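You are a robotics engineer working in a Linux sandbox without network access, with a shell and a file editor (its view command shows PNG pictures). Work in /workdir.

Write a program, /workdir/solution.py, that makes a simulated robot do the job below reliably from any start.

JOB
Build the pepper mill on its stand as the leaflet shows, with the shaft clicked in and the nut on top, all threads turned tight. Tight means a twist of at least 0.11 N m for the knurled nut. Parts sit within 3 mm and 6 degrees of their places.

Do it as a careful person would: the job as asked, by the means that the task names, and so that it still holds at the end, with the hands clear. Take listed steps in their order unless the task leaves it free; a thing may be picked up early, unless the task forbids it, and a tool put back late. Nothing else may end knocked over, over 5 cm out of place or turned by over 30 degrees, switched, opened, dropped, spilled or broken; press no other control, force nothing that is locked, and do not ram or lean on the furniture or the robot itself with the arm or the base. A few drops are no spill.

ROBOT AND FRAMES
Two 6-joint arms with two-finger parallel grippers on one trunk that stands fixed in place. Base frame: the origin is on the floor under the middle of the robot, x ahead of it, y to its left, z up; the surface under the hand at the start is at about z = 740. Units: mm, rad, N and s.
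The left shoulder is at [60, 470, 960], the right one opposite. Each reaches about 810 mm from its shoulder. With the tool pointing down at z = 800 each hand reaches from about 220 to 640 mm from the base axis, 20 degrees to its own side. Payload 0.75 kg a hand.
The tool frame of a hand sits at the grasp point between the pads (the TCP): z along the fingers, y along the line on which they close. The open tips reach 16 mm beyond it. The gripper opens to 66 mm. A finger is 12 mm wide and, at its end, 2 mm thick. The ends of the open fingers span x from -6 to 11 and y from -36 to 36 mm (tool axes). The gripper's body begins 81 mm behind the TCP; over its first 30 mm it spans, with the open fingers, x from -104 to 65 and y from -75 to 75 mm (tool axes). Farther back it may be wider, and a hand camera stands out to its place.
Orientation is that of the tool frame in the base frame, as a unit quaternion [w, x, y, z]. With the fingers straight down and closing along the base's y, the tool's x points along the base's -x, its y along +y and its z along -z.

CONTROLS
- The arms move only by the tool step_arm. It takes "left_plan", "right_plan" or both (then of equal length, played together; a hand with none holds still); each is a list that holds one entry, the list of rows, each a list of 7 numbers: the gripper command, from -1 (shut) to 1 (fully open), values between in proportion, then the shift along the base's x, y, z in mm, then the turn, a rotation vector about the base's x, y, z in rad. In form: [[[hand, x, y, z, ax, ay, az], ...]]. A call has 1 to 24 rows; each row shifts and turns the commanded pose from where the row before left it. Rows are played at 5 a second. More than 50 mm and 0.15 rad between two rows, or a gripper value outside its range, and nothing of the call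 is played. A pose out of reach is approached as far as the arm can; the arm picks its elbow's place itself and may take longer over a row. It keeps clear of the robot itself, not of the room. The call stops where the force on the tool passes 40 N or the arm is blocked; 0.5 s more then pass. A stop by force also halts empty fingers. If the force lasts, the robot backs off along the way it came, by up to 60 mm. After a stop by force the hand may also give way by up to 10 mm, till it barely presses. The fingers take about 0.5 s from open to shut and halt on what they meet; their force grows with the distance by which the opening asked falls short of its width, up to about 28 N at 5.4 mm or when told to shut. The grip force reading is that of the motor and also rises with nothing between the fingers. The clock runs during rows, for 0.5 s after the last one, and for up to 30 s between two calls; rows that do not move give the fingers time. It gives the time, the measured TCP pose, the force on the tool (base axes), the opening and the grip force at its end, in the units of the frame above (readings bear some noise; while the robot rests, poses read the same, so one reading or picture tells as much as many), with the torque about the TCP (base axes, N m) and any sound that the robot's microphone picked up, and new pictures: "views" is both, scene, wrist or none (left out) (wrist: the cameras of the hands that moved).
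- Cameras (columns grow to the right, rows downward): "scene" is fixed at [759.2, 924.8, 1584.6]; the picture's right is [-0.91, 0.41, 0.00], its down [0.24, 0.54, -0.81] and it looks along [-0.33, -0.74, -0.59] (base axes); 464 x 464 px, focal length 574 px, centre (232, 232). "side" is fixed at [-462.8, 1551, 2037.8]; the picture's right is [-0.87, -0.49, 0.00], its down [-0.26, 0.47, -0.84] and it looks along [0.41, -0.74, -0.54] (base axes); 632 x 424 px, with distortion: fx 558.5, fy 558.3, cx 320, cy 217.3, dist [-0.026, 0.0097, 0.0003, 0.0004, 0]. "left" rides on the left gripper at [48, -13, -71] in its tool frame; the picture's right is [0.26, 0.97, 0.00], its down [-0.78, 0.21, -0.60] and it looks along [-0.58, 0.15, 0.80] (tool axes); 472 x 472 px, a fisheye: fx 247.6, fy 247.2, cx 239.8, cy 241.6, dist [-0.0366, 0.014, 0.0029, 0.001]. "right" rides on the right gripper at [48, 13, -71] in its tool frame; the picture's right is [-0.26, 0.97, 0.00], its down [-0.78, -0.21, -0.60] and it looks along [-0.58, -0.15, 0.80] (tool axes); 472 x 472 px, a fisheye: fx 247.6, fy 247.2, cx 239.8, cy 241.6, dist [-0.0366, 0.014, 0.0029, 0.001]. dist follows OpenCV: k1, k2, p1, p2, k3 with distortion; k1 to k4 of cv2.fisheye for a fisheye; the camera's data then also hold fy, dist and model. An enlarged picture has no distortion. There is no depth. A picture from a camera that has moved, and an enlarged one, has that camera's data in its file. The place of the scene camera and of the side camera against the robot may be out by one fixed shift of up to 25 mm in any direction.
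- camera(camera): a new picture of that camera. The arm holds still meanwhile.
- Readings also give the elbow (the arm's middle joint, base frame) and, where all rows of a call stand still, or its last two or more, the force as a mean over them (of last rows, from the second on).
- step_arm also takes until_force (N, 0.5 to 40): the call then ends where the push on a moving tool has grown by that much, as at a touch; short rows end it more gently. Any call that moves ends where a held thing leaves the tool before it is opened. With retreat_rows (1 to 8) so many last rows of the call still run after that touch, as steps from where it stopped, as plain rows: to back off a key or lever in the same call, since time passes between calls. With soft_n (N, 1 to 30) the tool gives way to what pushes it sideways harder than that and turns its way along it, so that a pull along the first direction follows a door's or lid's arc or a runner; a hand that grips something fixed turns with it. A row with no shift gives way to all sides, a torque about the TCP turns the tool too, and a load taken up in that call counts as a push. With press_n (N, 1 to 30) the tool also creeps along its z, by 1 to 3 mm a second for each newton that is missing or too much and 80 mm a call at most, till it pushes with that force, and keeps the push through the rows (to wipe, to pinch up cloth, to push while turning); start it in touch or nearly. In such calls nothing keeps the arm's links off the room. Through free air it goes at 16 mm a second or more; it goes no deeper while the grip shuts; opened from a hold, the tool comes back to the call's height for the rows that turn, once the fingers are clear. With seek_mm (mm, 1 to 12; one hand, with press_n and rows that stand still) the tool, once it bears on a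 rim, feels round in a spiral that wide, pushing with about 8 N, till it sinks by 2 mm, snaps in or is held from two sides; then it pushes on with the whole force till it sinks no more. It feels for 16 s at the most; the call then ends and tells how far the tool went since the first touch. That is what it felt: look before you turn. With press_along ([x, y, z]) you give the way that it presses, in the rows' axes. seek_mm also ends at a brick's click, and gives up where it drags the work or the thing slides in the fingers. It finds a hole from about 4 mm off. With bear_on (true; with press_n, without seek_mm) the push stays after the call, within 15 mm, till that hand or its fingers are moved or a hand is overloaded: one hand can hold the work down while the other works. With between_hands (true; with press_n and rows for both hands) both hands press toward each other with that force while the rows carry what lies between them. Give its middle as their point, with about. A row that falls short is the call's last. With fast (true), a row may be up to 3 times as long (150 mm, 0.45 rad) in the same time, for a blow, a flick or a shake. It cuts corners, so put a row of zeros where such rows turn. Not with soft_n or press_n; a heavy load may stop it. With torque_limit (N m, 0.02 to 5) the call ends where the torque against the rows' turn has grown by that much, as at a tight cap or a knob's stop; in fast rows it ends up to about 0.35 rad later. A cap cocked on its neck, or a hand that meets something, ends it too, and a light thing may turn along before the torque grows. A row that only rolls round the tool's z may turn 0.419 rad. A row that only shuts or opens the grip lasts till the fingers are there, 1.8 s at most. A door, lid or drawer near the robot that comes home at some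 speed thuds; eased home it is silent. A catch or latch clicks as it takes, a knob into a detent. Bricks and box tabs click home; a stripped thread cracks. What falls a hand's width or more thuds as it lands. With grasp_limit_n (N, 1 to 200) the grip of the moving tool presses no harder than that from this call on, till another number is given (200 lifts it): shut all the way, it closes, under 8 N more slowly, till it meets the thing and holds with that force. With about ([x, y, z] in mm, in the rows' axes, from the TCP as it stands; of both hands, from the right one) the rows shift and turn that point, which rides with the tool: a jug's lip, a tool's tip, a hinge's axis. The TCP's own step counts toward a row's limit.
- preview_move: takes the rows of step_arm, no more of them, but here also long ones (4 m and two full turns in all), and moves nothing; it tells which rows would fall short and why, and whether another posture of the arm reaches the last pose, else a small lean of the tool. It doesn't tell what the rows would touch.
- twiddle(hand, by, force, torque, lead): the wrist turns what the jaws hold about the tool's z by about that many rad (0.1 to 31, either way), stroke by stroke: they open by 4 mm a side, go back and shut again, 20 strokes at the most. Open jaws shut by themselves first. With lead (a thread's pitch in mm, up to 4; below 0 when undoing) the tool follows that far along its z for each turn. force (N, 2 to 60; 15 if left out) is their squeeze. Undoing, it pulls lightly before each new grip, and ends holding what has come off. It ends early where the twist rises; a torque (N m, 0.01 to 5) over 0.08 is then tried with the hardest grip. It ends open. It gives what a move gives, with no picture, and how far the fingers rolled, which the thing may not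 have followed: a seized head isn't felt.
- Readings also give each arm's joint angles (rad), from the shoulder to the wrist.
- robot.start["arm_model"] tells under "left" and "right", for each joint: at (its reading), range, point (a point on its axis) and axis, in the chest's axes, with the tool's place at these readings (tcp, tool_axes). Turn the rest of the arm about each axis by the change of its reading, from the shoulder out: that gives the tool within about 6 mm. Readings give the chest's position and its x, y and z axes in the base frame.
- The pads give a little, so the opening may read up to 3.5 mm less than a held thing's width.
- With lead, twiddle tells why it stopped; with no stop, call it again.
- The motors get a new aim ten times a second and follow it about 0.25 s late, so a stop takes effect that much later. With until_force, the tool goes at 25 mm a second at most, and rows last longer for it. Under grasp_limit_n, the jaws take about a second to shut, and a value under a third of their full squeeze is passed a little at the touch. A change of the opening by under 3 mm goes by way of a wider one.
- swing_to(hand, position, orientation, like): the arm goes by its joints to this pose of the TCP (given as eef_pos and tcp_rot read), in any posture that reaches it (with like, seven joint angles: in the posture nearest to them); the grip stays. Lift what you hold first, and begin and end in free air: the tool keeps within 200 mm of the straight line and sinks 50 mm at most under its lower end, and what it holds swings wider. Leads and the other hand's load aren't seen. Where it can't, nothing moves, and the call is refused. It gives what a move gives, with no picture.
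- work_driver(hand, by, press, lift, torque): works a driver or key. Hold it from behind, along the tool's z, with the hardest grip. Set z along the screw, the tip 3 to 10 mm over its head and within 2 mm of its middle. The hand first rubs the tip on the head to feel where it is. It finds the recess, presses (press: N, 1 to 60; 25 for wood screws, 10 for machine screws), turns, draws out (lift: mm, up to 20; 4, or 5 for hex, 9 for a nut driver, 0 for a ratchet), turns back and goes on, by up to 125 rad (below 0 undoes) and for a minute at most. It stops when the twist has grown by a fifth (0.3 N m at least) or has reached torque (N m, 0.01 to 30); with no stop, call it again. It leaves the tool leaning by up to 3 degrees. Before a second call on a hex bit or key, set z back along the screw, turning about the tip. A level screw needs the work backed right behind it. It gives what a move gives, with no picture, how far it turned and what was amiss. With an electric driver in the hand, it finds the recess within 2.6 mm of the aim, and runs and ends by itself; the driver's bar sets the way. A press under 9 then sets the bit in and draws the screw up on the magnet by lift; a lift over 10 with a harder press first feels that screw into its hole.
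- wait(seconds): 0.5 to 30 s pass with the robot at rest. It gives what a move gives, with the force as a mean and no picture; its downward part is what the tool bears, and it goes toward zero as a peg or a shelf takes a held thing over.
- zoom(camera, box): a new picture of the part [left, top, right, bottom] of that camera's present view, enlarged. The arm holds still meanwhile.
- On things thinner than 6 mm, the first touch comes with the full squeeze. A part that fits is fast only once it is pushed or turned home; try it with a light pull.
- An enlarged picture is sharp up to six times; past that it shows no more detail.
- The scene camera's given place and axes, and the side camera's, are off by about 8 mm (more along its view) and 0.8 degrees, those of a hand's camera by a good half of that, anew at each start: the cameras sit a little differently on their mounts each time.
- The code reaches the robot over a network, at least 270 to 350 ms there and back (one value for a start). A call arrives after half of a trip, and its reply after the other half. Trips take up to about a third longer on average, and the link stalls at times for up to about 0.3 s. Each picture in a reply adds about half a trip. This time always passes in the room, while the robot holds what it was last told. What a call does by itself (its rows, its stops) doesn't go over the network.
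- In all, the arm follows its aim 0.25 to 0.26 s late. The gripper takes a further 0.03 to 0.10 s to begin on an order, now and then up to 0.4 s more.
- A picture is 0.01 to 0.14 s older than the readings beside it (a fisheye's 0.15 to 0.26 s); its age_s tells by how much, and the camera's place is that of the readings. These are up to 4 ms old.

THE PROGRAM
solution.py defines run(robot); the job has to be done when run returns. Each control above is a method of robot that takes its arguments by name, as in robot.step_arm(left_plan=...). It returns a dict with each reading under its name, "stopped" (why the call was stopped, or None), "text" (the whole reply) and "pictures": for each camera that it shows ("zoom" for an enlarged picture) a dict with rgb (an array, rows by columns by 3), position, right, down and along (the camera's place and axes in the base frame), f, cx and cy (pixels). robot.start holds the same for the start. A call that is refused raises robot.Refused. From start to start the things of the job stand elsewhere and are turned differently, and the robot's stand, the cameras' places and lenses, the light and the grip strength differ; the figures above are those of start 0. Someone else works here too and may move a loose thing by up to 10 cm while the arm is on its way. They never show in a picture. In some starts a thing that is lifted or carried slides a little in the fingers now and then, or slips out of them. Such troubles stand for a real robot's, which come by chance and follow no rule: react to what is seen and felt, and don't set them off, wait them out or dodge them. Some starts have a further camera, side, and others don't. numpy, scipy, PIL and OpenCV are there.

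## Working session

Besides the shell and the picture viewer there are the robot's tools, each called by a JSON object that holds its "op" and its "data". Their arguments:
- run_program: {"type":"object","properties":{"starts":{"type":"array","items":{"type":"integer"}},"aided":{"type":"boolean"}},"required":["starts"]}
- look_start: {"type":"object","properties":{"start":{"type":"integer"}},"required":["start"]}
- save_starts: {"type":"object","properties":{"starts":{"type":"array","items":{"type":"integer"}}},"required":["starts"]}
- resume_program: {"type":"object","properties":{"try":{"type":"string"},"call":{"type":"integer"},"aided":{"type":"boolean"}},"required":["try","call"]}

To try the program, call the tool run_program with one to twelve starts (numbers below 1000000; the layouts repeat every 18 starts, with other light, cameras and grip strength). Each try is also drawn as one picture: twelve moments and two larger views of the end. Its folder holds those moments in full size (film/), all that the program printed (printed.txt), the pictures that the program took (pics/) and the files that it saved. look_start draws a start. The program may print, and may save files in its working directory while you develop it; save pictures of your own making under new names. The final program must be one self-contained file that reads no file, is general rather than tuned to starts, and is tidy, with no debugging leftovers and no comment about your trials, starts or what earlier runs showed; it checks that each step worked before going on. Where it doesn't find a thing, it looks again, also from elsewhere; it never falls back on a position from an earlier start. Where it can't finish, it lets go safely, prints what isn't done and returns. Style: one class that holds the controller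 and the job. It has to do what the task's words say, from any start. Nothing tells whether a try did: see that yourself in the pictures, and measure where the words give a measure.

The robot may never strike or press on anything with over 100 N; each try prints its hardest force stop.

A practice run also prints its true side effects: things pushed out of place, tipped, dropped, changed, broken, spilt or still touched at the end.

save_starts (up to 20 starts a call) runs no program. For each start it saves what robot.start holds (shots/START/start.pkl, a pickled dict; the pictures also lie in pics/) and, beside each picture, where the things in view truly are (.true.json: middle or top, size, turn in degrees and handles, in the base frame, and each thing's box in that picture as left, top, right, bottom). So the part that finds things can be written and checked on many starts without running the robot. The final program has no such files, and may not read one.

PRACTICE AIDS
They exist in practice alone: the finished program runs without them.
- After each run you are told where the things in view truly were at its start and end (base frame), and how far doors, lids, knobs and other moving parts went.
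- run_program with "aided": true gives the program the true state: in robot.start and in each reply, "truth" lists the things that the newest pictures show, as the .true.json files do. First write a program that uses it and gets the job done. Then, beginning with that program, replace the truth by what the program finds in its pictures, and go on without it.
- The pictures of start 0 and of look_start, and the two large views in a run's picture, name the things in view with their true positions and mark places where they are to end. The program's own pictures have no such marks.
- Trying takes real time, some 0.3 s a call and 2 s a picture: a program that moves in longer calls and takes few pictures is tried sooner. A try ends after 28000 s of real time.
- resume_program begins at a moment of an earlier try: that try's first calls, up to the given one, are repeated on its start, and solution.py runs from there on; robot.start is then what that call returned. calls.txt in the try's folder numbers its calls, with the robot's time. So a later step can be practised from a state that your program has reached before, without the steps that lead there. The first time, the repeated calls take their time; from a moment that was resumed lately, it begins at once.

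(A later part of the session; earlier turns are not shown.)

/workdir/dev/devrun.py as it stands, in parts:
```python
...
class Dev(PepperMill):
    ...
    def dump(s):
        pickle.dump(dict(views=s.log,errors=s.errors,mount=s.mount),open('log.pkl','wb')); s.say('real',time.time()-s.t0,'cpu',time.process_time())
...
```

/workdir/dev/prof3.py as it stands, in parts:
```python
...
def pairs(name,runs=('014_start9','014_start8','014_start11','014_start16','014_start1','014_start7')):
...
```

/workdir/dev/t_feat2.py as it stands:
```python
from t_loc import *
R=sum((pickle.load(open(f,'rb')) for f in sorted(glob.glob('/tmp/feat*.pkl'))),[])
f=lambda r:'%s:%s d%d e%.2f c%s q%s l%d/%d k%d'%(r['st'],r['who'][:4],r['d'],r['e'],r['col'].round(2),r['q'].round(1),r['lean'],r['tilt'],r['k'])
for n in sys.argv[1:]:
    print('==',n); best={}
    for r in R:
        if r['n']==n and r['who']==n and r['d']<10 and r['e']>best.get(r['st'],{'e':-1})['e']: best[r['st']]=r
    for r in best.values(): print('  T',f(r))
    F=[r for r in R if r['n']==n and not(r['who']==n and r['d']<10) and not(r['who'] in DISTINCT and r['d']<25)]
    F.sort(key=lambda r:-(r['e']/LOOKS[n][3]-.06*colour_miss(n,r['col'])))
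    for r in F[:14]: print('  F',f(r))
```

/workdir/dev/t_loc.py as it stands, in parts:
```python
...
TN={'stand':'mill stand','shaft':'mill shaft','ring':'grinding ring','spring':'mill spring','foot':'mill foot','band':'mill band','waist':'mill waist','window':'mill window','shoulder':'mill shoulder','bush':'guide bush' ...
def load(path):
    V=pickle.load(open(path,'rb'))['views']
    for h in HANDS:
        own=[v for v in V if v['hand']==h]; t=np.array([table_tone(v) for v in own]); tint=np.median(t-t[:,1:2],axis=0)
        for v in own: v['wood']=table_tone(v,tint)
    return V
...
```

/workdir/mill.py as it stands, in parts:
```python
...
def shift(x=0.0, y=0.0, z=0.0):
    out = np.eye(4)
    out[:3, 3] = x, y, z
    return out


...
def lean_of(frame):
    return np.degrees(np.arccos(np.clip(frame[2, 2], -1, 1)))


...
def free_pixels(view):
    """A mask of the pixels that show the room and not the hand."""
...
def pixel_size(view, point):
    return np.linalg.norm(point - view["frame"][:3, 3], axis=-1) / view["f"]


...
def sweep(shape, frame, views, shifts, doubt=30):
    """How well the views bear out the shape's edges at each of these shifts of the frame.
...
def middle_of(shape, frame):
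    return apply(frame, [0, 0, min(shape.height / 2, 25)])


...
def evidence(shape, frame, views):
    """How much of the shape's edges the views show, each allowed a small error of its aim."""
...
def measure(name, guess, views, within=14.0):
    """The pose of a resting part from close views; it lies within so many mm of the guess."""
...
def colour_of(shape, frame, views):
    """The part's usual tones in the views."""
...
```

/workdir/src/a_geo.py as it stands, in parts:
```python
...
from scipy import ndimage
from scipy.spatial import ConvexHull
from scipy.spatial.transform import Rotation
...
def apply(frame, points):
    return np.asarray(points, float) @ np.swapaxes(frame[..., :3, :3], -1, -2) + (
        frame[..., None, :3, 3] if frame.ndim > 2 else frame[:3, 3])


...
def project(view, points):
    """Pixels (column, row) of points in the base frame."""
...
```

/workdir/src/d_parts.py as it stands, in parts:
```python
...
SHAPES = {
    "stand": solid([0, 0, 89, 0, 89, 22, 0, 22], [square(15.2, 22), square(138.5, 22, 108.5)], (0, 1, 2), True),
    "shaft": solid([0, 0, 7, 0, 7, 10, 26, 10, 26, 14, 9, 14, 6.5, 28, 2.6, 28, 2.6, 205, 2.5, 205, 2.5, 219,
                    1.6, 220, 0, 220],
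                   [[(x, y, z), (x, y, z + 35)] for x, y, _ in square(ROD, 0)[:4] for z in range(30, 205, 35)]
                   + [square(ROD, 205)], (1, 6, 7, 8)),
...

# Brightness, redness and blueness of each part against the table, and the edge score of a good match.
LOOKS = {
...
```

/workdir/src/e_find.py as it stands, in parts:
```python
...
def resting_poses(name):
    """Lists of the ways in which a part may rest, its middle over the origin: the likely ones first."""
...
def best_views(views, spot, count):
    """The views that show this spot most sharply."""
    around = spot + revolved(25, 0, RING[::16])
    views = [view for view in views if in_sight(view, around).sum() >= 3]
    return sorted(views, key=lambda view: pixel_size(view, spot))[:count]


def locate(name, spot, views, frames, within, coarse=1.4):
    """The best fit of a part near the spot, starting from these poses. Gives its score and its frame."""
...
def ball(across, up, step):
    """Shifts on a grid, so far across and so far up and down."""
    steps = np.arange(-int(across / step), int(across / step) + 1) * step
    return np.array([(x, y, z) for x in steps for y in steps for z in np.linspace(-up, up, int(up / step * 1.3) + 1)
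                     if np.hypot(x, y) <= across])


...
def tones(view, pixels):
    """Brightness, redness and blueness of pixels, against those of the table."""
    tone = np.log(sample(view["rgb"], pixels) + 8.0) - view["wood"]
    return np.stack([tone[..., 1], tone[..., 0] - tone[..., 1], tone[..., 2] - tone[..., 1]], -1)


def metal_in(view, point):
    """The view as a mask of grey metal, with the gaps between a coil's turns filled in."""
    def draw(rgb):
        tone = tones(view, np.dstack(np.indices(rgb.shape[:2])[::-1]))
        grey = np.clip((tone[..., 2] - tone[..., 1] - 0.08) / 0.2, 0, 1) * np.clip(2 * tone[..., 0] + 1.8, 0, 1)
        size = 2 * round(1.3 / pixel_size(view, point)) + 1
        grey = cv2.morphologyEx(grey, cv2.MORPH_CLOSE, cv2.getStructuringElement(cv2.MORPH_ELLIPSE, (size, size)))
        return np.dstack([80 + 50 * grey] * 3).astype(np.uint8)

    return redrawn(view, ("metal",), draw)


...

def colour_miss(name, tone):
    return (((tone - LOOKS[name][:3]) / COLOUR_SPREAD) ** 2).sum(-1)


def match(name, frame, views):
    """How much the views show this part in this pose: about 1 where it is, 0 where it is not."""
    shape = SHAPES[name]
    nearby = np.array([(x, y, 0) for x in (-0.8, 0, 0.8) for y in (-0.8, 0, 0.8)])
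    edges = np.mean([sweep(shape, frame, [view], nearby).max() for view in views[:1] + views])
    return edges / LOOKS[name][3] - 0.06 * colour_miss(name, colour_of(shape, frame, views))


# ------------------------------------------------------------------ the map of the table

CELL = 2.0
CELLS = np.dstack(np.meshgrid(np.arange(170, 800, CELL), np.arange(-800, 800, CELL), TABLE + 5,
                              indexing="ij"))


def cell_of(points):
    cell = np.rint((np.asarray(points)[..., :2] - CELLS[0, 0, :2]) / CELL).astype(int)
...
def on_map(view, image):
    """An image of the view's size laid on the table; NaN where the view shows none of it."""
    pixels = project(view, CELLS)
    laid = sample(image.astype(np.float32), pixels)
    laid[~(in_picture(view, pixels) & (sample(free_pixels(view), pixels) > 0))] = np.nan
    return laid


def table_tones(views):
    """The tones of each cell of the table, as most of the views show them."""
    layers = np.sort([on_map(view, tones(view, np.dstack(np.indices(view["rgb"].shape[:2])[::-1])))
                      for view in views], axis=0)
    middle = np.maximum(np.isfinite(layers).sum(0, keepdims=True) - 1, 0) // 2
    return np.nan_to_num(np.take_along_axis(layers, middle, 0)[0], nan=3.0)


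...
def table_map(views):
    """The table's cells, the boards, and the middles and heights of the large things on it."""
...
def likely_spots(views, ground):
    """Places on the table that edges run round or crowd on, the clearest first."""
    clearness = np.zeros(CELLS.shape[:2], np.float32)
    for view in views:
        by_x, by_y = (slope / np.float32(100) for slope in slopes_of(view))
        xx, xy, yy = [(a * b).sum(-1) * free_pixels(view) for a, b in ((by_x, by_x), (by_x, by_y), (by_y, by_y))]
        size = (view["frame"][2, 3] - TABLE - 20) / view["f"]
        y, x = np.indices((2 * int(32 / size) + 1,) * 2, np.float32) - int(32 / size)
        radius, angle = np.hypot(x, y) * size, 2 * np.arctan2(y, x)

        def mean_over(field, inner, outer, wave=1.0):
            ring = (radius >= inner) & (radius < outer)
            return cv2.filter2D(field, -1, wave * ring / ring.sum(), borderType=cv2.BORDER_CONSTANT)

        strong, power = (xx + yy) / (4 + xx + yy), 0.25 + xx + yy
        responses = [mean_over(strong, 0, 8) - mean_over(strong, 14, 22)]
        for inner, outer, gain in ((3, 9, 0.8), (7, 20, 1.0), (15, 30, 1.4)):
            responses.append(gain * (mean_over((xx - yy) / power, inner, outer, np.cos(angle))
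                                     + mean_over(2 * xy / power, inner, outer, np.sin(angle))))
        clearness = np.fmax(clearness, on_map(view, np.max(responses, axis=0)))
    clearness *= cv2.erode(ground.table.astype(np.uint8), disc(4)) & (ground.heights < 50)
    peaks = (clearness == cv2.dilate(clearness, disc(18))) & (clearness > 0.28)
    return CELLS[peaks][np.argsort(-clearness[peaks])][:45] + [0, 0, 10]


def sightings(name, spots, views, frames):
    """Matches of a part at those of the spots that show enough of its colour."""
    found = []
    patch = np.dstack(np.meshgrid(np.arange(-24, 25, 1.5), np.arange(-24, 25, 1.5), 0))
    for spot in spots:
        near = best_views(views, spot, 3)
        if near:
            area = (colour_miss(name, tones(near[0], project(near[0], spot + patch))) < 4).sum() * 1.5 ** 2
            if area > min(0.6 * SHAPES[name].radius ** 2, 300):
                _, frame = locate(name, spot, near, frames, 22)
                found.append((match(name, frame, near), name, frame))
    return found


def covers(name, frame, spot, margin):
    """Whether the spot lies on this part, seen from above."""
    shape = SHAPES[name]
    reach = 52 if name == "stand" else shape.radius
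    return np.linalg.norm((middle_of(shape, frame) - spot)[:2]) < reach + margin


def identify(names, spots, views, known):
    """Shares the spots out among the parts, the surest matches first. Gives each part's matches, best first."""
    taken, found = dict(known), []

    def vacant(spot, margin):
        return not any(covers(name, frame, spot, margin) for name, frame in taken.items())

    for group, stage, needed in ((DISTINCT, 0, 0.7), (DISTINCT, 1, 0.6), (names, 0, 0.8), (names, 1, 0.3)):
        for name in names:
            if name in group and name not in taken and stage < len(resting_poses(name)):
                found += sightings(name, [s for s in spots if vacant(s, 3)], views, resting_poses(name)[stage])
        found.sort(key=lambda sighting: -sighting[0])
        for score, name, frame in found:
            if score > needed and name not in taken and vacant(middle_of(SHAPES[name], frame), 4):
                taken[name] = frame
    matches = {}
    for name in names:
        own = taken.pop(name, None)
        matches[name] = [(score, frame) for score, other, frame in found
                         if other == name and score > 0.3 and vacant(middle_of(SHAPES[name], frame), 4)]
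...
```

View /workdir/v/a.png

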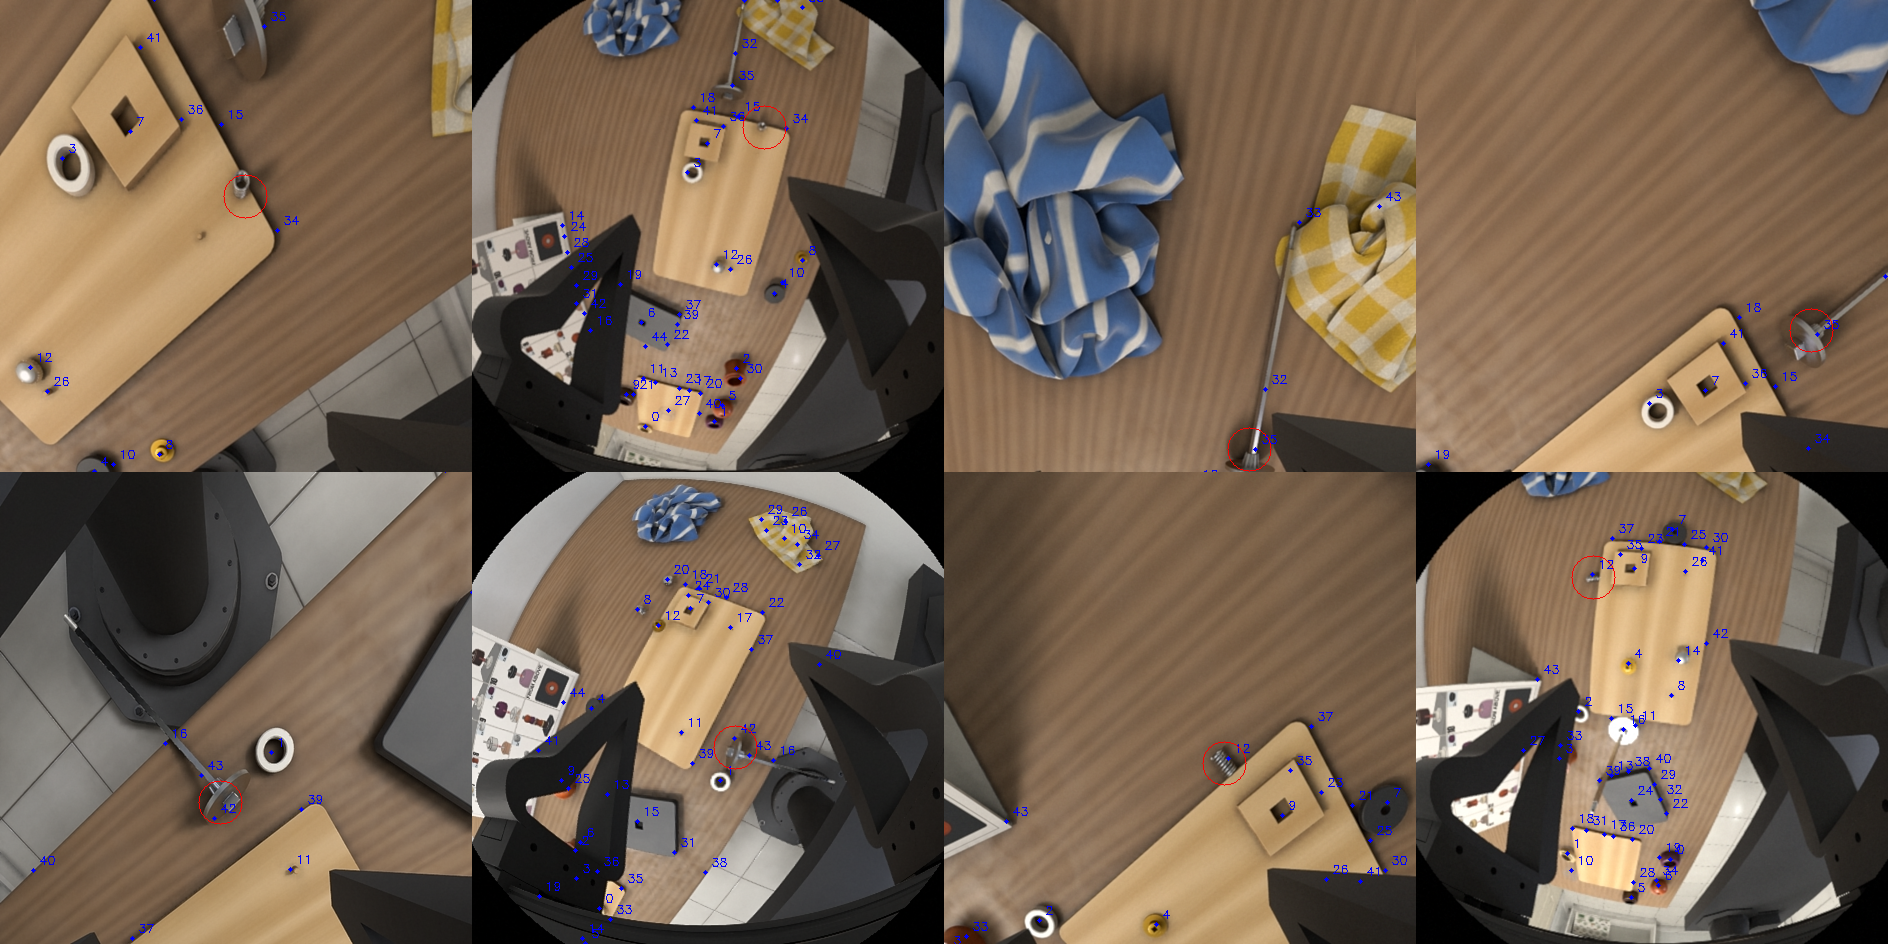

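```bash
cd /workdir && python3 - <<'E'
s=open('src/e_find.py').read()
s=s.replace('''        strong, power = (xx + yy) / (4 + xx + yy), 0.25 + xx + yy
        responses = [mean_over(strong, 0, 8) - mean_over(strong, 14, 22)]
        for inner, outer, gain in ((3, 9, 0.8), (7, 20, 1.0), (15, 30, 1.4)):
''','''        power, grey = 0.25 + xx + yy, greyness(view) * free_pixels(view)
        responses = [mean_over(grey, 0, 7) - 1.5 * mean_over(grey, 14, 22),
                     mean_over(grey, 0, 20) - 1.5 * mean_over(grey, 29, 32)]
        for inner, outer, gain in ((3, 9, 0.7), (7, 20, 1.0), (15, 30, 1.4)):
''')
s=s.replace('"""Places on the table that edges run round or crowd on, the clearest first."""','"""Places on the table that edges run round or that are grey, the clearest first."""')
s=s.replace('''def metal_in(view, point):
    """The view as a mask of grey metal, with the gaps between a coil's turns filled in."""
    def draw(rgb):
        tone = tones(view, np.dstack(np.indices(rgb.shape[:2])[::-1]))
        grey = np.clip((tone[..., 2] - tone[..., 1] - 0.08) / 0.2, 0, 1) * np.clip(2 * tone[..., 0] + 1.8, 0, 1)
        size = 2 * round(1.3 / pixel_size(view, point)) + 1
        grey = cv2.morphologyEx(grey, cv2.MORPH_CLOSE,''','''def all_tones(view):
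    return tones(view, np.dstack(np.indices(view["rgb"].shape[:2])[::-1]))


def greyness(view):
    """How surely each pixel shows grey metal and not wood."""
    tone = all_tones(view)
    return np.clip((tone[..., 2] - tone[..., 1] - 0.08) / 0.2, 0, 1) * np.clip(2 * tone[..., 0] + 1.8, 0, 1)


def metal_in(view, point):
    """The view as a mask of grey metal, with the gaps between a coil's turns filled in."""
    def draw(_):
        size = 2 * round(1.3 / pixel_size(view, point)) + 1
        grey = cv2.morphologyEx(greyness(view), cv2.MORPH_CLOSE,''')
s=s.replace('''np.sort([on_map(view, tones(view, np.dstack(np.indices(view["rgb"].shape[:2])[::-1])))
                      for view in views], axis=0)''','np.sort([on_map(view, all_tones(view)) for view in views], axis=0)')
s=s.replace("(clearness > 0.28)","(clearness > 0.2)")
open('src/e_find.py','w').write(s)
E
cat > dev/t_spots.py <<'E'
from t_loc import *
for st in sys.argv[2:]:
    V=load(f'runs/{sys.argv[1]}_start{st}/log.pkl')[:34]; g=table_map(V); sp=list(likely_spots(V[22:],g))+g.middles; T=V[-1]['truth']; R=[]
    C={n:np.array(T[tn]['centre']) for n,tn in TN.items()}
    if st in '57': C['shaft']=np.array({'5':[483,-460,760],'7':[365,-128,760]}[st])
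    print(st,len(sp),{n[:4]:(lambda d:(int(d.argmin()),int(d.min())))(np.linalg.norm((np.array(sp)-c)[:,:2],axis=1)) for n,c in C.items()},flush=True)
E
(python3 dev/t_spots.py 013 0 1 5 7 > /tmp/a.txt 2>&1 & python3 dev/t_spots.py 013 8 9 11 16 > /tmp/b.txt 2>&1; wait; cat /tmp/a.txt /tmp/b.txt); python3 dev/t_feat2.py foot shaft ring | cut -c1-90
```

```text
0 48 {'stan': (45, 9), 'shaf': (11, 6), 'ring': (3, 6), 'spri': (8, 4), 'foot': (4, 12), 'band': (2, 2), 'wais': (19, 14), 'wind': (17, 6), 'shou': (6, 14), 'bush': (5, 3), 'plat': (9, 9), 'head': (20, 7), 'nut': (1, 8)}
1 48 {'stan': (45, 4), 'shaf': (5, 4), 'ring': (13, 11), 'spri': (14, 2), 'foot': (12, 13), 'band': (2, 5), 'wais': (1, 2), 'wind': (20, 16), 'shou': (8, 4), 'bush': (11, 10), 'plat': (15, 1), 'head': (16, 4), 'nut': (4, 4)}
5 49 {'stan': (46, 7), 'shaf': (20, 15), 'ring': (16, 15), 'spri': (27, 13), 'foot': (25, 3), 'band': (3, 2), 'wais': (8, 5), 'wind': (29, 2), 'shou': (5, 1), 'bush': (21, 5), 'plat': (24, 6), 'head': (22, 6), 'nut': (0, 10)}
7 49 {'stan': (45, 3), 'shaf': (28, 9), 'ring': (6, 2), 'spri': (33, 5), 'foot': (14, 5), 'band': (5, 10), 'wais': (7, 12), 'wind': (30, 7), 'shou': (10, 14), 'bush': (24, 16), 'plat': (22, 7), 'head': (27, 10), 'nut': (3, 7)}
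8 48 {'stan': (45, 5), 'shaf': (34, 26), 'ring': (7, 5), 'spri': (6, 3), 'foot': (4, 3), 'band': (0, 8), 'wais': (1, 4), 'wind': (22, 15), 'shou': (5, 13), 'bush': (13, 2), 'plat': (9, 6), 'head': (20, 9), 'nut': (10, 5)}
9 49 {'stan': (45, 5), 'shaf': (18, 14), 'ring': (15, 2), 'spri': (7, 4), 'foot': (1, 7), 'band': (0, 2), 'wais': (9, 15), 'wind': (23, 5), 'shou': (2, 5), 'bush': (11, 8), 'plat': (22, 5), 'head': (25, 8), 'nut': (4, 5)}
11 49 {'stan': (46, 4), 'shaf': (4, 5), 'ring': (5, 4), 'spri': (14, 2), 'foot': (23, 11), 'band': (1, 6), 'wais': (8, 15), 'wind': (27, 10), 'shou': (0, 5), 'bush': (16, 5), 'plat': (17, 2), 'head': (24, 5), 'nut': (2, 10)}
16 49 {'stan': (45, 2), 'shaf': (5, 4), 'ring': (10, 3), 'spri': (20, 1), 'foot': (1, 8), 'band': (0, 5), 'wais': (8, 7), 'wind': (30, 12), 'shou': (17, 10), 'bush': (19, 0), 'plat': (27, 2), 'head': (23, 7), 'nut': (2, 9)}
== foot
  T 0:foot d4 e0.30 c[-0.55  0.06  0.03] q[-1.1 -0.2] l5/13 k3
  T 1:foot d2 e0.34 c[-0.61  0.08 -0.04] q[-1.   0.1] l4/0 k0
  T 11:foot d2 e0.36 c[-0.57  0.05  0.05] q[-1.   0.1] l0/0 k5
  T 16:foot d5 e0.30 c[-0.59  0.07  0.03] q[-1.1  0. ] l7/0 k1
  T 5:foot d4 e0.37 c[-0.43  0.04  0.06] q[-1.  -0.1] l0/0 k9
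  T 7:foot d7 e0.34 c[-0.42  0.    0.11] q[-1.   0.2] l9/0 k5
  T 8:foot d8 e0.31 c[-0.67  0.07  0.01] q[-1.4 -0.2] l12/17 k2
  T 9:foot d3 e0.39 c[-0.57  0.05  0.06] q[-1.2  0.3] l1/0 k20
  F 0:band d3 e0.40 c[ 0.04 -0.04 -0.01] q[-0.8  0.4] l179/0 k1
  F 9:band d4 e0.39 c[ 0.09 -0.04 -0.02] q[-0.8  0.5] l177/0 k0
  F 1:band d2 e0.29 c[-0.04 -0.02 -0.03] q[-0.7  0.5] l7/0 k2
  F 16:wais d63 e0.23 c[-0.09  0.    0.05] q[-0.3  0.3] l31/0 k27
  F 9:foot d11 e0.20 c[-0.6   0.03  0.05] q[-1.2  0.1] l20/0 k43
  F 16:band d4 e0.28 c[ 0.19 -0.03 -0.03] q[-0.3  0.5] l10/0 k0
  F 7:band d4 e0.30 c[ 0.29 -0.03 -0.05] q[-0.6  0.6] l5/0 k0
  F 5:band d2 e0.27 c[ 0.17 -0.03 -0.04] q[-0.5  0.5] l0/0 k0
  F 7:bush d94 e0.27 c[-0.66 -0.15  0.2 ] q[-1.   0.3] l7/0 k44
  F 8:band d12 e0.20 c[-0.15 -0.02 -0.02] q[-0.8  0.4] l19/0 k13
  F 8:band d9 e0.24 c[ 0.12 -0.02 -0.04] q[-0.4  0.4] l21/0 k0
  F 9:wind d1 e0.24 c[ 0.12 -0.06  0.11] q[-0.1  0.2] l11/0 k11
  F 9:nut d20 e0.17 c[-0.24  0.01  0.04] q[-0.8  0. ] l15/0 k12
  F 11:band d3 e0.28 c[ 0.35 -0.03 -0.04] q[-0.4  0.6] l13/13 k1
== shaft
  T 0:shaf d6 e0.46 c[ 0.06 -0.16  0.2 ] q[-0.4  0.4] l0/0 k25
  T 1:shaf d2 e0.42 c[-0.07 -0.17  0.21] q[-0.4  0.6] l0/0 k12
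  T 11:shaf d3 e0.46 c[ 0.03 -0.16  0.2 ] q[-0.3  0.3] l0/0 k16
  T 16:shaf d1 e0.45 c[-0.11 -0.17  0.21] q[-0.4  0.4] l0/0 k16
  T 5:shaf d1 e0.13 c[-0.55 -0.03  0.08] q[-1.  0.] l3/96 k35
  T 8:shaf d4 e0.37 c[-0.18 -0.16  0.19] q[-0.4  0.3] l0/0 k44
  T 9:shaf d3 e0.38 c[-0.07 -0.17  0.21] q[-0.4  0.2] l0/0 k16
  F 0:shaf d168 e0.28 c[-0.12 -0.13  0.15] q[-0.7  0.5] l4/0 k33
  F 0:band d3 e0.25 c[-0.01 -0.02  0.03] q[-0.5  0.4] l0/0 k1
  F 9:band d3 e0.23 c[-0.11 -0.02  0.03] q[-0.7  0.4] l0/0 k0
  F 5:stan d275 e0.18 c[-0.22 -0.15  0.2 ] q[-1.   0.3] l1/0 k14
  F 1:shaf d12 e0.17 c[-0.15 -0.16  0.2 ] q[-0.5  0.5] l0/0 k29
  F 16:bush d252 e0.21 c[-0.21 -0.24  0.33] q[-0.7  0.3] l2/0 k41
  F 5:stan d212 e0.15 c[-0.06 -0.15  0.2 ] q[-0.9  0.4] l1/0 k25
  F 9:bush d187 e0.15 c[ 0.01 -0.16  0.21] q[-0.9  0.4] l0/0 k38
  F 5:stan d222 e0.16 c[ 0.16 -0.15  0.19] q[-0.5  0.4] l0/0 k28
  F 11:ring d122 e0.14 c[-0.23 -0.15  0.16] q[-0.8  0.5] l2/0 k43
  F 11:band d1 e0.22 c[ 0.02 -0.01 -0.  ] q[-0.6  0.5] l0/13 k1
  F 1:plat d289 e0.15 c[ 0.11 -0.15  0.21] q[-0.9  0.4] l3/0 k22
  F 7:bush d113 e0.15 c[ 0.12 -0.16  0.21] q[-1.   0.6] l1/0 k44
  F 11:wind d4 e0.18 c[ 0.27 -0.05  0.09] q[-0.   0.4] l1/13 k10
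== ring
  T 0:ring d6 e0.50 c[ 0.14 -0.13  0.15] q[-0.5  0.6] l178/0 k2
  T 1:ring d1 e0.46 c[ 0.26 -0.14  0.17] q[-0.2  0.5] l39/39 k13
  T 11:ring d3 e0.48 c[ 0.22 -0.14  0.17] q[-0.4  0.7] l177/0 k2
  T 16:ring d1 e0.50 c[ 0.22 -0.16  0.18] q[-0.4  0.6] l1/0 k3
  T 5:ring d6 e0.48 c[ 0.33 -0.11  0.13] q[-0.3  0.7] l179/0 k3
  T 7:ring d5 e0.52 c[ 0.28 -0.14  0.16] q[-0.3  0.7] l5/0 k1
  T 8:ring d5 e0.50 c[ 0.23 -0.14  0.16] q[-0.4  0.6] l1/0 k5
  T 9:ring d1 e0.52 c[ 0.22 -0.14  0.17] q[-0.6  0.6] l9/0 k6
  F 7:head d90 e0.31 c[ 0.19 -0.01  0.11] q[-0.2  0.6] l23/0 k41
  F 5:stan d252 e0.27 c[ 0.15 -0.15  0.2 ] q[-0.5  0.3] l52/0 k14
  F 1:nut d2 e0.34 c[-0.26 -0.02  0.06] q[-0.7  0.1] l7/0 k18
  F 0:nut d6 e0.34 c[-0.2  -0.01  0.05] q[-0.5  0.1] l18/0 k11
  F 7:nut d3 e0.33 c[-0.2  -0.02  0.05] q[-0.5  0.3] l26/0 k20
  F 5:stan d181 e0.24 c[ 0.34 -0.12  0.22] q[-0.2  0.6] l27/0 k16
  F 5:nut d7 e0.33 c[ 0.15 -0.02 -0.02] q[-0.1  0.5] l32/0 k12
  F 9:nut d5 e0.29 c[-0.13 -0.02  0.08] q[-0.4  0.3] l12/0 k12
  F 7:bush d101 e0.23 c[ 0.12 -0.16  0.21] q[-1.   0.6] l45/0 k44
  F 5:nut d4 e0.31 c[ 0.09 -0.03 -0.01] q[-0.2  0.5] l31/0 k26
  F 5:stan d233 e0.22 c[ 0.2  -0.15  0.2 ] q[-0.7  0.4] l47/0 k24
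  F 16:shaf d207 e0.30 c[ 0.13 -0.07 -0.02] q[-0.5  0.5] l22/0 k28
  F 16:shaf d207 e0.30 c[ 0.13 -0.07 -0.02] q[-0.5  0.5] l19/0 k44
  F 7:head d96 e0.21 c[ 0.35 -0.08  0.17] q[-0.1  0.7] l60/0 k48
```

```bash
cd /workdir && cat > dev/t_conf.py <<'E'
from prof3 import *
R=[]
groups={'a':['stand','shaft','ring','spring','foot','band'],'b':['waist','window','shoulder','bush','plate','head','nut']}
ALT={'band':['window','foot','ring','shoulder'],'window':['band','foot','ring','shaft'],'foot':['band','window','shoulder','waist','head'],'spring':['nut','ring'],'nut':['spring','ring','plate'],'ring':['nut','spring','bush','window'],'shaft':['nut','spring','window','bush'],'bush':['ring','nut','shaft'],'waist':['head','foot'],'head':['waist','foot'],'shoulder':['foot','window'],'plate':['nut'],'stand':['bush','nut','spring','shaft']}
for n in groups[sys.argv[1]]:
    for r,vs,c,t in pairs(n):
        for m in [n]+ALT[n]:
            guess=vs[0]['fit'][1] if m==n and n in('shaft','stand') else shift(c[0]+4,c[1]-5,745)
            if n=='shaft' and m!=n: guess=shift(*middle_of(SHAPES[n],vs[0]['fit'][1])[:2],745)
            F=measure(m,guess,vs); R.append(dict(true=n,model=m,run=r,e=evidence(SHAPES[m],F,vs),col=colour_of(SHAPES[m],F,vs),lean=lean_of(F),t=t))
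        for v in vs:
            for k in list(v):
                if not isinstance(k,str) or k in('slopes','maps'): del v[k]
pickle.dump(R,open('/tmp/conf%s.pkl'%sys.argv[1],'wb'))
E
(python3 dev/t_conf.py a & python3 dev/t_conf.py b; wait); python3 - <<'E'
import pickle,numpy as np
np.set_printoptions(precision=2,suppress=True)
R=pickle.load(open('/tmp/confa.pkl','rb'))+pickle.load(open('/tmp/confb.pkl','rb'))
for m in dict.fromkeys(r['true'] for r in R):
    print(m)
    for n in dict.fromkeys([m]+[r['true'] for r in R if r['model']==m]):
        X=[r for r in R if r['model']==m and r['true']==n]; c=np.array([r['col'] for r in X]); e=np.array([r['e'] for r in X])
        print('   ',n,'e',e if n==m else '%.2f-%.2f'%(e.min(),e.max()),'col',c.mean(0),'+-',c.std(0))
E
```

```text
stand
    stand e [0. 0. 0. 0. 0.] col [-0.2  -0.19  0.25] +- [0.1  0.01 0.01]
shaft
    shaft e [0. 0. 0. 0. 0. 0.] col [ 0.05 -0.15  0.19] +- [0.22 0.06 0.06]
    stand e 0.00-0.00 col [-0.25 -0.19  0.25] +- [0.13 0.01 0.01]
    window e 0.00-0.08 col [ 0.37 -0.05  0.08] +- [0.07 0.01 0.03]
    bush e 0.00-0.07 col [-0.48 -0.14  0.19] +- [0.34 0.04 0.04]
ring
    ring e [0.21 0.39 0.19 0.21 0.   0.17] col [ 0.2  -0.13  0.16] +- [0.09 0.01 0.01]
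    spring e 0.06-0.13 col [-0.18  0.01  0.01] +- [0.22 0.01 0.01]
    band e 0.00-0.08 col [-0.33  0.01 -0.03] +- [0.16 0.01 0.03]
    window e 0.00-0.07 col [ 0.38 -0.04  0.06] +- [0.09 0.02 0.05]
    bush e 0.00-0.07 col [-0.48 -0.15  0.2 ] +- [0.33 0.04 0.05]
    nut e 0.07-0.17 col [-0.04 -0.01 -0.  ] +- [0.23 0.01 0.04]
spring
    spring e [0.15 0.15 0.1  0.16 0.29 0.28] col [-0.26 -0.09  0.13] +- [0.18 0.03 0.03]
    stand e 0.00-0.00 col [-0.8  -0.19  0.25] +- [0.24 0.01 0.01]
    shaft e 0.00-0.00 col [ 0.11 -0.17  0.21] +- [0.29 0.03 0.03]
    ring e 0.00-0.17 col [ 0.17 -0.12  0.14] +- [0.25 0.04 0.04]
    nut e 0.05-0.13 col [ 0.   -0.13  0.17] +- [0.09 0.05 0.04]
foot
    foot e [0.   0.   0.08 0.   0.  ] col [-0.44  0.07 -0.02] +- [0.07 0.02 0.02]
    band e 0.00-0.03 col [ 0.18 -0.01 -0.02] +- [0.17 0.01 0.03]
    waist e 0.00-0.12 col [-0.53  0.33 -0.14] +- [0.25 0.06 0.04]
    window e 0.00-0.11 col [ 0.41 -0.07  0.1 ] +- [0.09 0.01 0.03]
    shoulder e 0.00-0.11 col [-0.41  0.15  0.16] +- [0.15 0.07 0.09]
    head e 0.00-0.13 col [-0.07  0.33 -0.15] +- [0.12 0.06 0.06]
band
    band e [0.07 0.   0.07 0.   0.04 0.  ] col [ 0.21 -0.02 -0.02] +- [0.28 0.03 0.02]
    foot e 0.00-0.00 col [-0.5   0.08  0.03] +- [0.13 0.02 0.02]
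    window e 0.00-0.20 col [ 0.4  -0.08  0.12] +- [0.09 0.01 0.03]
waist
    waist e [0.06 0.17 0.13 0.09 0.   0.  ] col [-0.58  0.36 -0.19] +- [0.22 0.05 0.06]
    foot e 0.00-0.13 col [-0.56  0.08 -0.  ] +- [0.06 0.01 0.02]
    head e 0.00-0.08 col [-0.1   0.32 -0.14] +- [0.1  0.07 0.03]
window
    window e [0.08 0.   0.15 0.08 0.   0.02] col [ 0.42 -0.08  0.12] +- [0.09 0.   0.03]
    shaft e 0.00-0.03 col [ 0.01 -0.12  0.16] +- [0.21 0.07 0.07]
    ring e 0.00-0.07 col [-0.06 -0.    0.02] +- [0.16 0.02 0.03]
    foot e 0.00-0.07 col [-0.56  0.07  0.03] +- [0.1  0.01 0.04]
    band e 0.00-0.08 col [ 0.27 -0.03 -0.03] +- [0.17 0.01 0.02]
    shoulder e 0.00-0.06 col [-0.49  0.22  0.37] +- [0.12 0.03 0.08]
shoulder
    shoulder e [0.07 0.   0.04 0.   0.07 0.  ] col [-0.4   0.19  0.23] +- [0.13 0.04 0.1 ]
    foot e 0.00-0.09 col [-0.35  0.06 -0.  ] +- [0.19 0.04 0.03]
    band e 0.00-0.09 col [ 0.18 -0.01 -0.03] +- [0.17 0.01 0.03]
bush
    bush e [0.1  0.   0.18 0.13 0.18 0.  ] col [-0.62 -0.15  0.21] +- [0.22 0.01 0.01]
    stand e 0.00-0.00 col [-0.33 -0.2   0.25] +- [0.05 0.01 0.01]
    shaft e 0.00-0.00 col [ 0.02 -0.15  0.18] +- [0.22 0.07 0.07]
    ring e 0.00-0.14 col [-0.18 -0.05  0.08] +- [0.11 0.02 0.02]
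plate
    plate e [0.18 0.31 0.18 0.33 0.35 0.17] col [-0.12  0.08 -0.78] +- [0.15 0.03 0.02]
    nut e 0.10-0.15 col [ 0.02 -0.14  0.17] +- [0.13 0.04 0.04]
head
    head e [0.   0.19 0.   0.   0.   0.  ] col [-0.11  0.37 -0.2 ] +- [0.1  0.03 0.03]
    foot e 0.00-0.07 col [-0.6   0.07  0.  ] +- [0.11 0.01 0.05]
    waist e 0.00-0.12 col [-0.62  0.38 -0.16] +- [0.28 0.05 0.07]
nut
    nut e [0.25 0.19 0.24 0.13 0.25] col [ 0.04 -0.16  0.2 ] +- [0.15 0.01 0.01]
    stand e 0.00-0.00 col [-0.56 -0.19  0.25] +- [0.11 0.01 0.01]
    shaft e 0.00-0.00 col [ 0.05 -0.15  0.19] +- [0.24 0.07 0.08]
    ring e 0.00-0.17 col [-0.09 -0.1   0.13] +- [0.21 0.04 0.04]
    spring e 0.10-0.16 col [-0.18 -0.02  0.06] +- [0.14 0.02 0.02]
    bush e 0.00-0.14 col [-0.61 -0.17  0.22] +- [0.21 0.   0.01]
    plate e 0.10-0.20 col [-0.11  0.07 -0.77] +- [0.16 0.02 0.03]
```

```bash
cd /workdir && python3 - <<'E'
import pickle,glob
for f in glob.glob('runs/01[4-9]_start*/log.pkl'):
    D=pickle.load(open(f,'rb'))
    for v in D['views']:
        for k in list(v):
            if not isinstance(k,str) or k in('slopes','maps'): del v[k]
    pickle.dump(D,open(f,'wb'))
E
cat > dev/t_conf2.py <<'E'
import pickle,numpy as np
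np.set_printoptions(precision=2,suppress=True)
R=pickle.load(open('/tmp/confa.pkl','rb'))+pickle.load(open('/tmp/confb.pkl','rb'))
for m in dict.fromkeys(r['true'] for r in R):
    print(m,end=' ')
    for n in dict.fromkeys([m]+[r['true'] for r in R if r['model']==m]):
        X=[r for r in R if r['model']==m and r['true']==n]; c=np.array([r['col'] for r in X]); e=np.array([r['e'] for r in X])
        if n==m: print('e',e,'col',c.mean(0),'+-',c.std(0),end='\n     ')
        else: print(n,'%.2f'%e.max(),c.mean(0),end='; ')
    print()
E
(python3 dev/t_conf.py a & python3 dev/t_conf.py b; wait); python3 dev/t_conf2.py
```

```text
stand e [0.4  0.38 0.39 0.4  0.39] col [-0.2  -0.19  0.25] +- [0.11 0.01 0.01]
     
shaft e [0.49 0.36 0.4  0.4  0.44 0.44] col [ 0.06 -0.15  0.19] +- [0.23 0.06 0.06]
     stand 0.12 [-0.26 -0.19  0.25]; window 0.20 [ 0.36 -0.06  0.08]; bush 0.10 [-0.58 -0.16  0.21]; 
ring e [0.4  0.39 0.37 0.41 0.37 0.36] col [ 0.21 -0.13  0.16] +- [0.07 0.01 0.01]
     spring 0.15 [-0.2   0.01  0.01]; band 0.17 [-0.33  0.01 -0.03]; window 0.12 [ 0.37 -0.04  0.06]; bush 0.10 [-0.59 -0.16  0.22]; nut 0.18 [-0.04 -0.01  0.  ]; 
spring e [0.27 0.27 0.1  0.27 0.27 0.26] col [-0.25 -0.09  0.13] +- [0.19 0.03 0.03]
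     stand 0.18 [-0.85 -0.19  0.25]; shaft 0.13 [ 0.1  -0.17  0.21]; ring 0.17 [ 0.17 -0.12  0.15]; nut 0.13 [ 0.01 -0.13  0.17]; 
foot e [0.36 0.33 0.33 0.35 0.35] col [-0.46  0.08  0.  ] +- [0.09 0.01 0.03]
     band 0.29 [ 0.23 -0.01 -0.02]; waist 0.27 [-0.47  0.33 -0.15]; window 0.17 [ 0.41 -0.07  0.11]; shoulder 0.20 [-0.46  0.17  0.21]; head 0.15 [-0.08  0.36 -0.19]; 
band e [0.36 0.34 0.3  0.3  0.34 0.35] col [ 0.3  -0.04 -0.05] +- [0.18 0.01 0.02]
     foot 0.30 [-0.51  0.08  0.03]; window 0.22 [ 0.41 -0.08  0.12]; 
waist e [0.28 0.23 0.4  0.4  0.39 0.38] col [-0.58  0.37 -0.21] +- [0.23 0.05 0.07]
     foot 0.33 [-0.57  0.09 -0.03]; head 0.13 [-0.1   0.35 -0.16]; 
window e [0.3  0.25 0.16 0.19 0.27 0.3 ] col [ 0.42 -0.08  0.13] +- [0.09 0.01 0.03]
     shaft 0.11 [ 0.04 -0.14  0.18]; ring 0.11 [-0.11  0.    0.01]; foot 0.15 [-0.55  0.09  0.02]; band 0.20 [ 0.28 -0.03 -0.03]; shoulder 0.16 [-0.5   0.24  0.4 ]; 
shoulder e [0.23 0.32 0.34 0.31 0.28 0.34] col [-0.46  0.2   0.26] +- [0.13 0.03 0.1 ]
     foot 0.20 [-0.46  0.09 -0.01]; band 0.22 [ 0.21 -0.01 -0.04]; 
bush e [0.33 0.32 0.34 0.34 0.35 0.33] col [-0.65 -0.16  0.21] +- [0.19 0.01 0.01]
     stand 0.09 [-0.33 -0.2   0.25]; shaft 0.11 [ 0.03 -0.15  0.19]; ring 0.18 [-0.2  -0.06  0.08]; 
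plate e [0.33 0.33 0.32 0.34 0.35 0.34] col [-0.12  0.08 -0.77] +- [0.16 0.03 0.03]
     nut 0.16 [ 0.01 -0.12  0.14]; 
head e [0.32 0.28 0.3  0.28 0.29 0.3 ] col [-0.12  0.37 -0.19] +- [0.11 0.03 0.03]
     foot 0.22 [-0.48  0.06  0.05]; waist 0.20 [-0.46  0.38 -0.17]; 
nut e [0.24 0.32 0.25 0.24 0.23] col [ 0.05 -0.15  0.19] +- [0.16 0.02 0.02]
     stand 0.16 [-0.73 -0.19  0.25]; shaft 0.14 [-0.04 -0.16  0.2 ]; ring 0.19 [-0.16 -0.11  0.14]; spring 0.14 [-0.17 -0.02  0.05]; bush 0.14 [-0.63 -0.16  0.22]; plate 0.22 [-0.15  0.08 -0.78]; 
```

```bash
cd /workdir && cp -r src src_bak1 && python3 - <<'E'
s=open('src/d_parts.py').read()
a=s.index('# Brightness, redness')
s=s[:a]+'''# Brightness, redness and blueness of each part against the table, and how widely they vary.
COLOURS = {
    "stand": (-0.27, -0.19, 0.25, 1), "shaft": (-0.05, -0.15, 0.18, 2), "ring": (0.22, -0.135, 0.16, 1),
    "spring": (-0.2, -0.1, 0.14, 1.2), "foot": (-0.52, 0.06, 0.03, 1.2), "band": (0.27, -0.04, -0.04, 1),
    "waist": (-0.55, 0.38, -0.2, 1.2), "window": (0.33, -0.07, 0.115, 1), "shoulder": (-0.45, 0.19, 0.28, 1.3),
    "bush": (-0.7, -0.155, 0.2, 1), "plate": (-0.15, 0.09, -0.72, 1.2), "head": (-0.2, 0.38, -0.2, 1),
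    "nut": (0.0, -0.14, 0.18, 1.2)}
# The edge score of a good match, from afar and from near by.
GOOD_SCORES = {
    "stand": (0.5, 0.38), "shaft": (0.38, 0.38), "ring": (0.49, 0.38), "spring": (0.36, 0.25), "foot": (0.33, 0.34),
    "band": (0.36, 0.33), "waist": (0.34, 0.31), "window": (0.19, 0.22), "shoulder": (0.36, 0.3), "bush": (0.5, 0.33),
    "plate": (0.4, 0.33), "head": (0.39, 0.29), "nut": (0.39, 0.25)}
'''
open('src/d_parts.py','w').write(s)

s=open('src/e_find.py').read()
a=s.index('def colour_miss'); b=s.index('# ------------------------------------------------------------------ the map')
s=s[:a]+'''def colour_miss(name, tone):
    *usual, doubt = COLOURS[name]
    spread = np.array([0.2, 0.03, 0.035]) + np.abs(usual) * [0, 0.15, 0.15]
    return (((tone - usual) / (spread * doubt)) ** 2).sum(-1)


def match(name, frame, views, close):
    """How much the views show this part in this pose: nearly 1 where it is, under a half where it is not."""
    shape = SHAPES[name]
    if not close:
        edges = np.mean([sweep(shape, frame, [view], ball(1.2, 0, 0.8)).max() for view in views[:1] + views])
    elif name == "spring" and lean_of(frame) > 45:
        edges = evidence(shape, frame, [metal_in(view, frame[:3, 3]) for view in views])
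    else:
        edges = evidence(shape, frame, views)
    miss = colour_miss(name, colour_of(shape, frame, views))
    return min(edges / GOOD_SCORES[name][close], 1.1) - 0.3 * np.log(1 + miss / 4)


'''+s[b:]
a=s.index('def sightings')
s=s[:a]+'''def sightings(name, spots, views, frames):
    """Matches of a part at those of the spots that show enough of its colour."""
    found = []
    patch = np.dstack(np.meshgrid(np.arange(-24, 25, 1.5), np.arange(-24, 25, 1.5), 0))
    for spot in spots:
        sharp = best_views(views, spot, 3)
        if sharp:
            area = (colour_miss(name, tones(sharp[0], project(sharp[0], spot + patch))) < 7).sum() * 1.5 ** 2
            if area > min(0.5 * SHAPES[name].radius ** 2, 120):
                _, frame = locate(name, spot, sharp, frames, 30 if name == "shaft" else 22)
                found.append(SimpleNamespace(name=name, frame=frame, score=match(name, frame, sharp, False)))
    return [sighting for sighting in found if sighting.score > 0.2]


def covers(name, frame, spot, margin):
    """Whether the spot lies on this part, seen from above."""
    shape = SHAPES[name]
    reach = 52 if name == "stand" else shape.radius
    return np.linalg.norm((middle_of(shape, frame) - spot)[:2]) < reach + margin


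def clash(first, second):
    """Whether two sightings are of one and the same thing."""
    return any(covers(a.name, a.frame, middle_of(SHAPES[b.name], b.frame), 4)
               for a, b in ((first, second), (second, first)))


def share_out(found):
    """One sighting for each part, no two of the same thing, so that they match best in all."""
    things, best = [], {}
    for sighting in sorted(found, key=lambda sighting: -sighting.score):
        k = next((k for k, thing in enumerate(things) if clash(thing, sighting)), len(things))
        things += [sighting] * (k == len(things))
        best.setdefault((list(SHAPES).index(sighting.name), k), sighting)
    scores = np.zeros((len(SHAPES), len(things)))
    for cell, sighting in best.items():
        scores[cell] = sighting.score ** 2
    cells = zip(*linear_sum_assignment(scores, maximize=True))
    return {best[cell].name: best[cell] for cell in cells if cell in best}


def identify(names, spots, views, found):
    """Adds sightings of these parts to those found; unlikely poses are tried for those that match badly."""
    found = list(found)
    for stage in (0, 1):
        for name in names:
            sure = [s for s in share_out(found).values() if s.score > (0.72 if stage else 1.5 if name in (
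                "spring", "nut") else 0.85)]
            if name not in [s.name for s in sure] and stage < len(resting_poses(name)):
                vacant = [spot for spot in spots if not any(covers(s.name, s.frame, spot, 3) for s in sure)]
                found += sightings(name, vacant, views, resting_poses(name)[stage])
    return found


'''
open('src/e_find.py','w').write(s)
s=open('src/a_geo.py').read()
s=s.replace('from scipy.spatial import ConvexHull','from scipy.optimize import linear_sum_assignment\nfrom scipy.spatial import ConvexHull')
open('src/a_geo.py','w').write(s)
E
cat > dev/t_id.py <<'E'
from t_loc import *
ORDER=["ring","bush","plate","shoulder","head","waist","band","foot","stand","shaft","window","nut","spring"]
for st in sys.argv[2:]:
    V=load(f'runs/{sys.argv[1]}_start{st}/log.pkl')[:34]; t=time.process_time(); g=table_map(V); t1=time.process_time(); sp=list(likely_spots(V[22:],g))+g.middles; T=V[-1]['truth']; o=[]
    found=identify(ORDER,sp,V,[]); M=share_out(found)
    for n,tn in TN.items():
        c=np.array(T[tn]['centre']); dist=lambda s:np.linalg.norm((apply(s.frame,[0,0,SHAPES[n].height/2])-c)[:2])
        other=max([s.score for s in found if s.name==n and dist(s)>15]+[0])
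        o.append('%s %s%s'%(n[:4],'NONE' if n not in M else ('%.2f'%M[n].score if dist(M[n])<15 else 'WRONG%.2f/%d(%.2f)'%(M[n].score,dist(M[n]),max([s.score for s in found if s.name==n and dist(s)<15]+[0]))),'(%.2f)'%other if other else ''))
    print(st,len(sp),'%.0f+%.0fs'%(t1-t,time.process_time()-t1),' '.join(o),flush=True)
E
(python3 dev/t_id.py 013 0 1 5 7 > /tmp/a.txt 2>&1 & python3 dev/t_id.py 013 8 9 11 16 > /tmp/b.txt 2>&1; wait; cat /tmp/a.txt /tmp/b.txt)
```

```text
0 48 3+32s stan 1.01(0.24) shaf 1.09(0.61) ring 1.02(0.38) spri 1.04(0.85) foot 0.92(0.28) band 1.05(0.32) wais 0.81(0.52) wind 0.89(0.51) shou 0.93(0.52) bush 1.04 plat 1.02 head 0.76(0.28) nut 1.08(0.84)
1 48 3+31s stan 0.98(0.26) shaf 1.05(0.35) ring 0.93(0.29) spri 0.88(0.83) foot 0.93(0.26) band 0.86(0.48) wais 1.04(0.52) wind 1.06(0.45) shou 0.91(0.49) bush 1.01 plat 1.01(0.74) head 1.00(0.34) nut 1.08(0.87)
5 49 3+88s stan 0.76(0.38) shaf 0.65(0.60) ring 0.92(0.25) spri 1.01(0.81) foot 1.05(0.36) band 0.95(0.54) wais 0.86 wind WRONG0.73/1002(0.59)(0.73) shou 1.06(0.67) bush 1.05 plat 0.93(0.62) head 1.07 nut 0.79(0.87)
7 49 3+80s stan 0.94(0.30) shaf 0.69(0.64) ring 1.06(0.42) spri 0.90(0.83) foot 0.82(0.45) band 0.92(0.50) wais 0.88 wind 1.03(0.68) shou 0.95(0.72) bush 0.94 plat 0.92(0.44) head 0.98(0.28) nut 0.93(0.91)
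8 48 3+33s stan 0.96(0.28) shaf 0.84(0.32) ring 1.03(0.23) spri 0.95(0.67) foot 0.91(0.25) band 0.98(0.42) wais 1.07 wind 0.91(0.50) shou 0.91(0.56) bush 0.97 plat 1.07(0.73) head 1.04(0.47) nut 0.99(0.92)
9 49 3+35s stan 1.03(0.46) shaf 1.03(0.31) ring 1.07(0.24) spri 1.08(0.85) foot 1.06(0.43) band 1.08(0.51) wais 1.05 wind 0.87(0.80) shou 1.06(0.54) bush 0.90(0.24) plat 1.08(0.66) head 1.04(0.52) nut 0.91(0.88)
11 49 3+40s stan 0.96(0.31) shaf 1.09(0.35) ring 0.98(0.25) spri WRONG0.78/198(0.38)(0.78) foot 1.05(0.20) band 0.97(0.45) wais 1.05 wind 0.97(0.67) shou 0.93(0.65) bush 0.88(0.21) plat 1.07(0.69) head 0.91 nut WRONG0.67/360(0.85)(0.88)
16 49 3+34s stan 0.98(0.39) shaf 1.09(0.34) ring 1.01(0.24) spri 1.02(0.78) foot 0.91(0.36) band 1.01(0.48) wais 1.06(0.31) wind 1.10(0.58) shou 1.04(0.59) bush 1.01(0.33) plat 0.86(0.74) head 0.92(0.46) nut 0.89(0.85)
```

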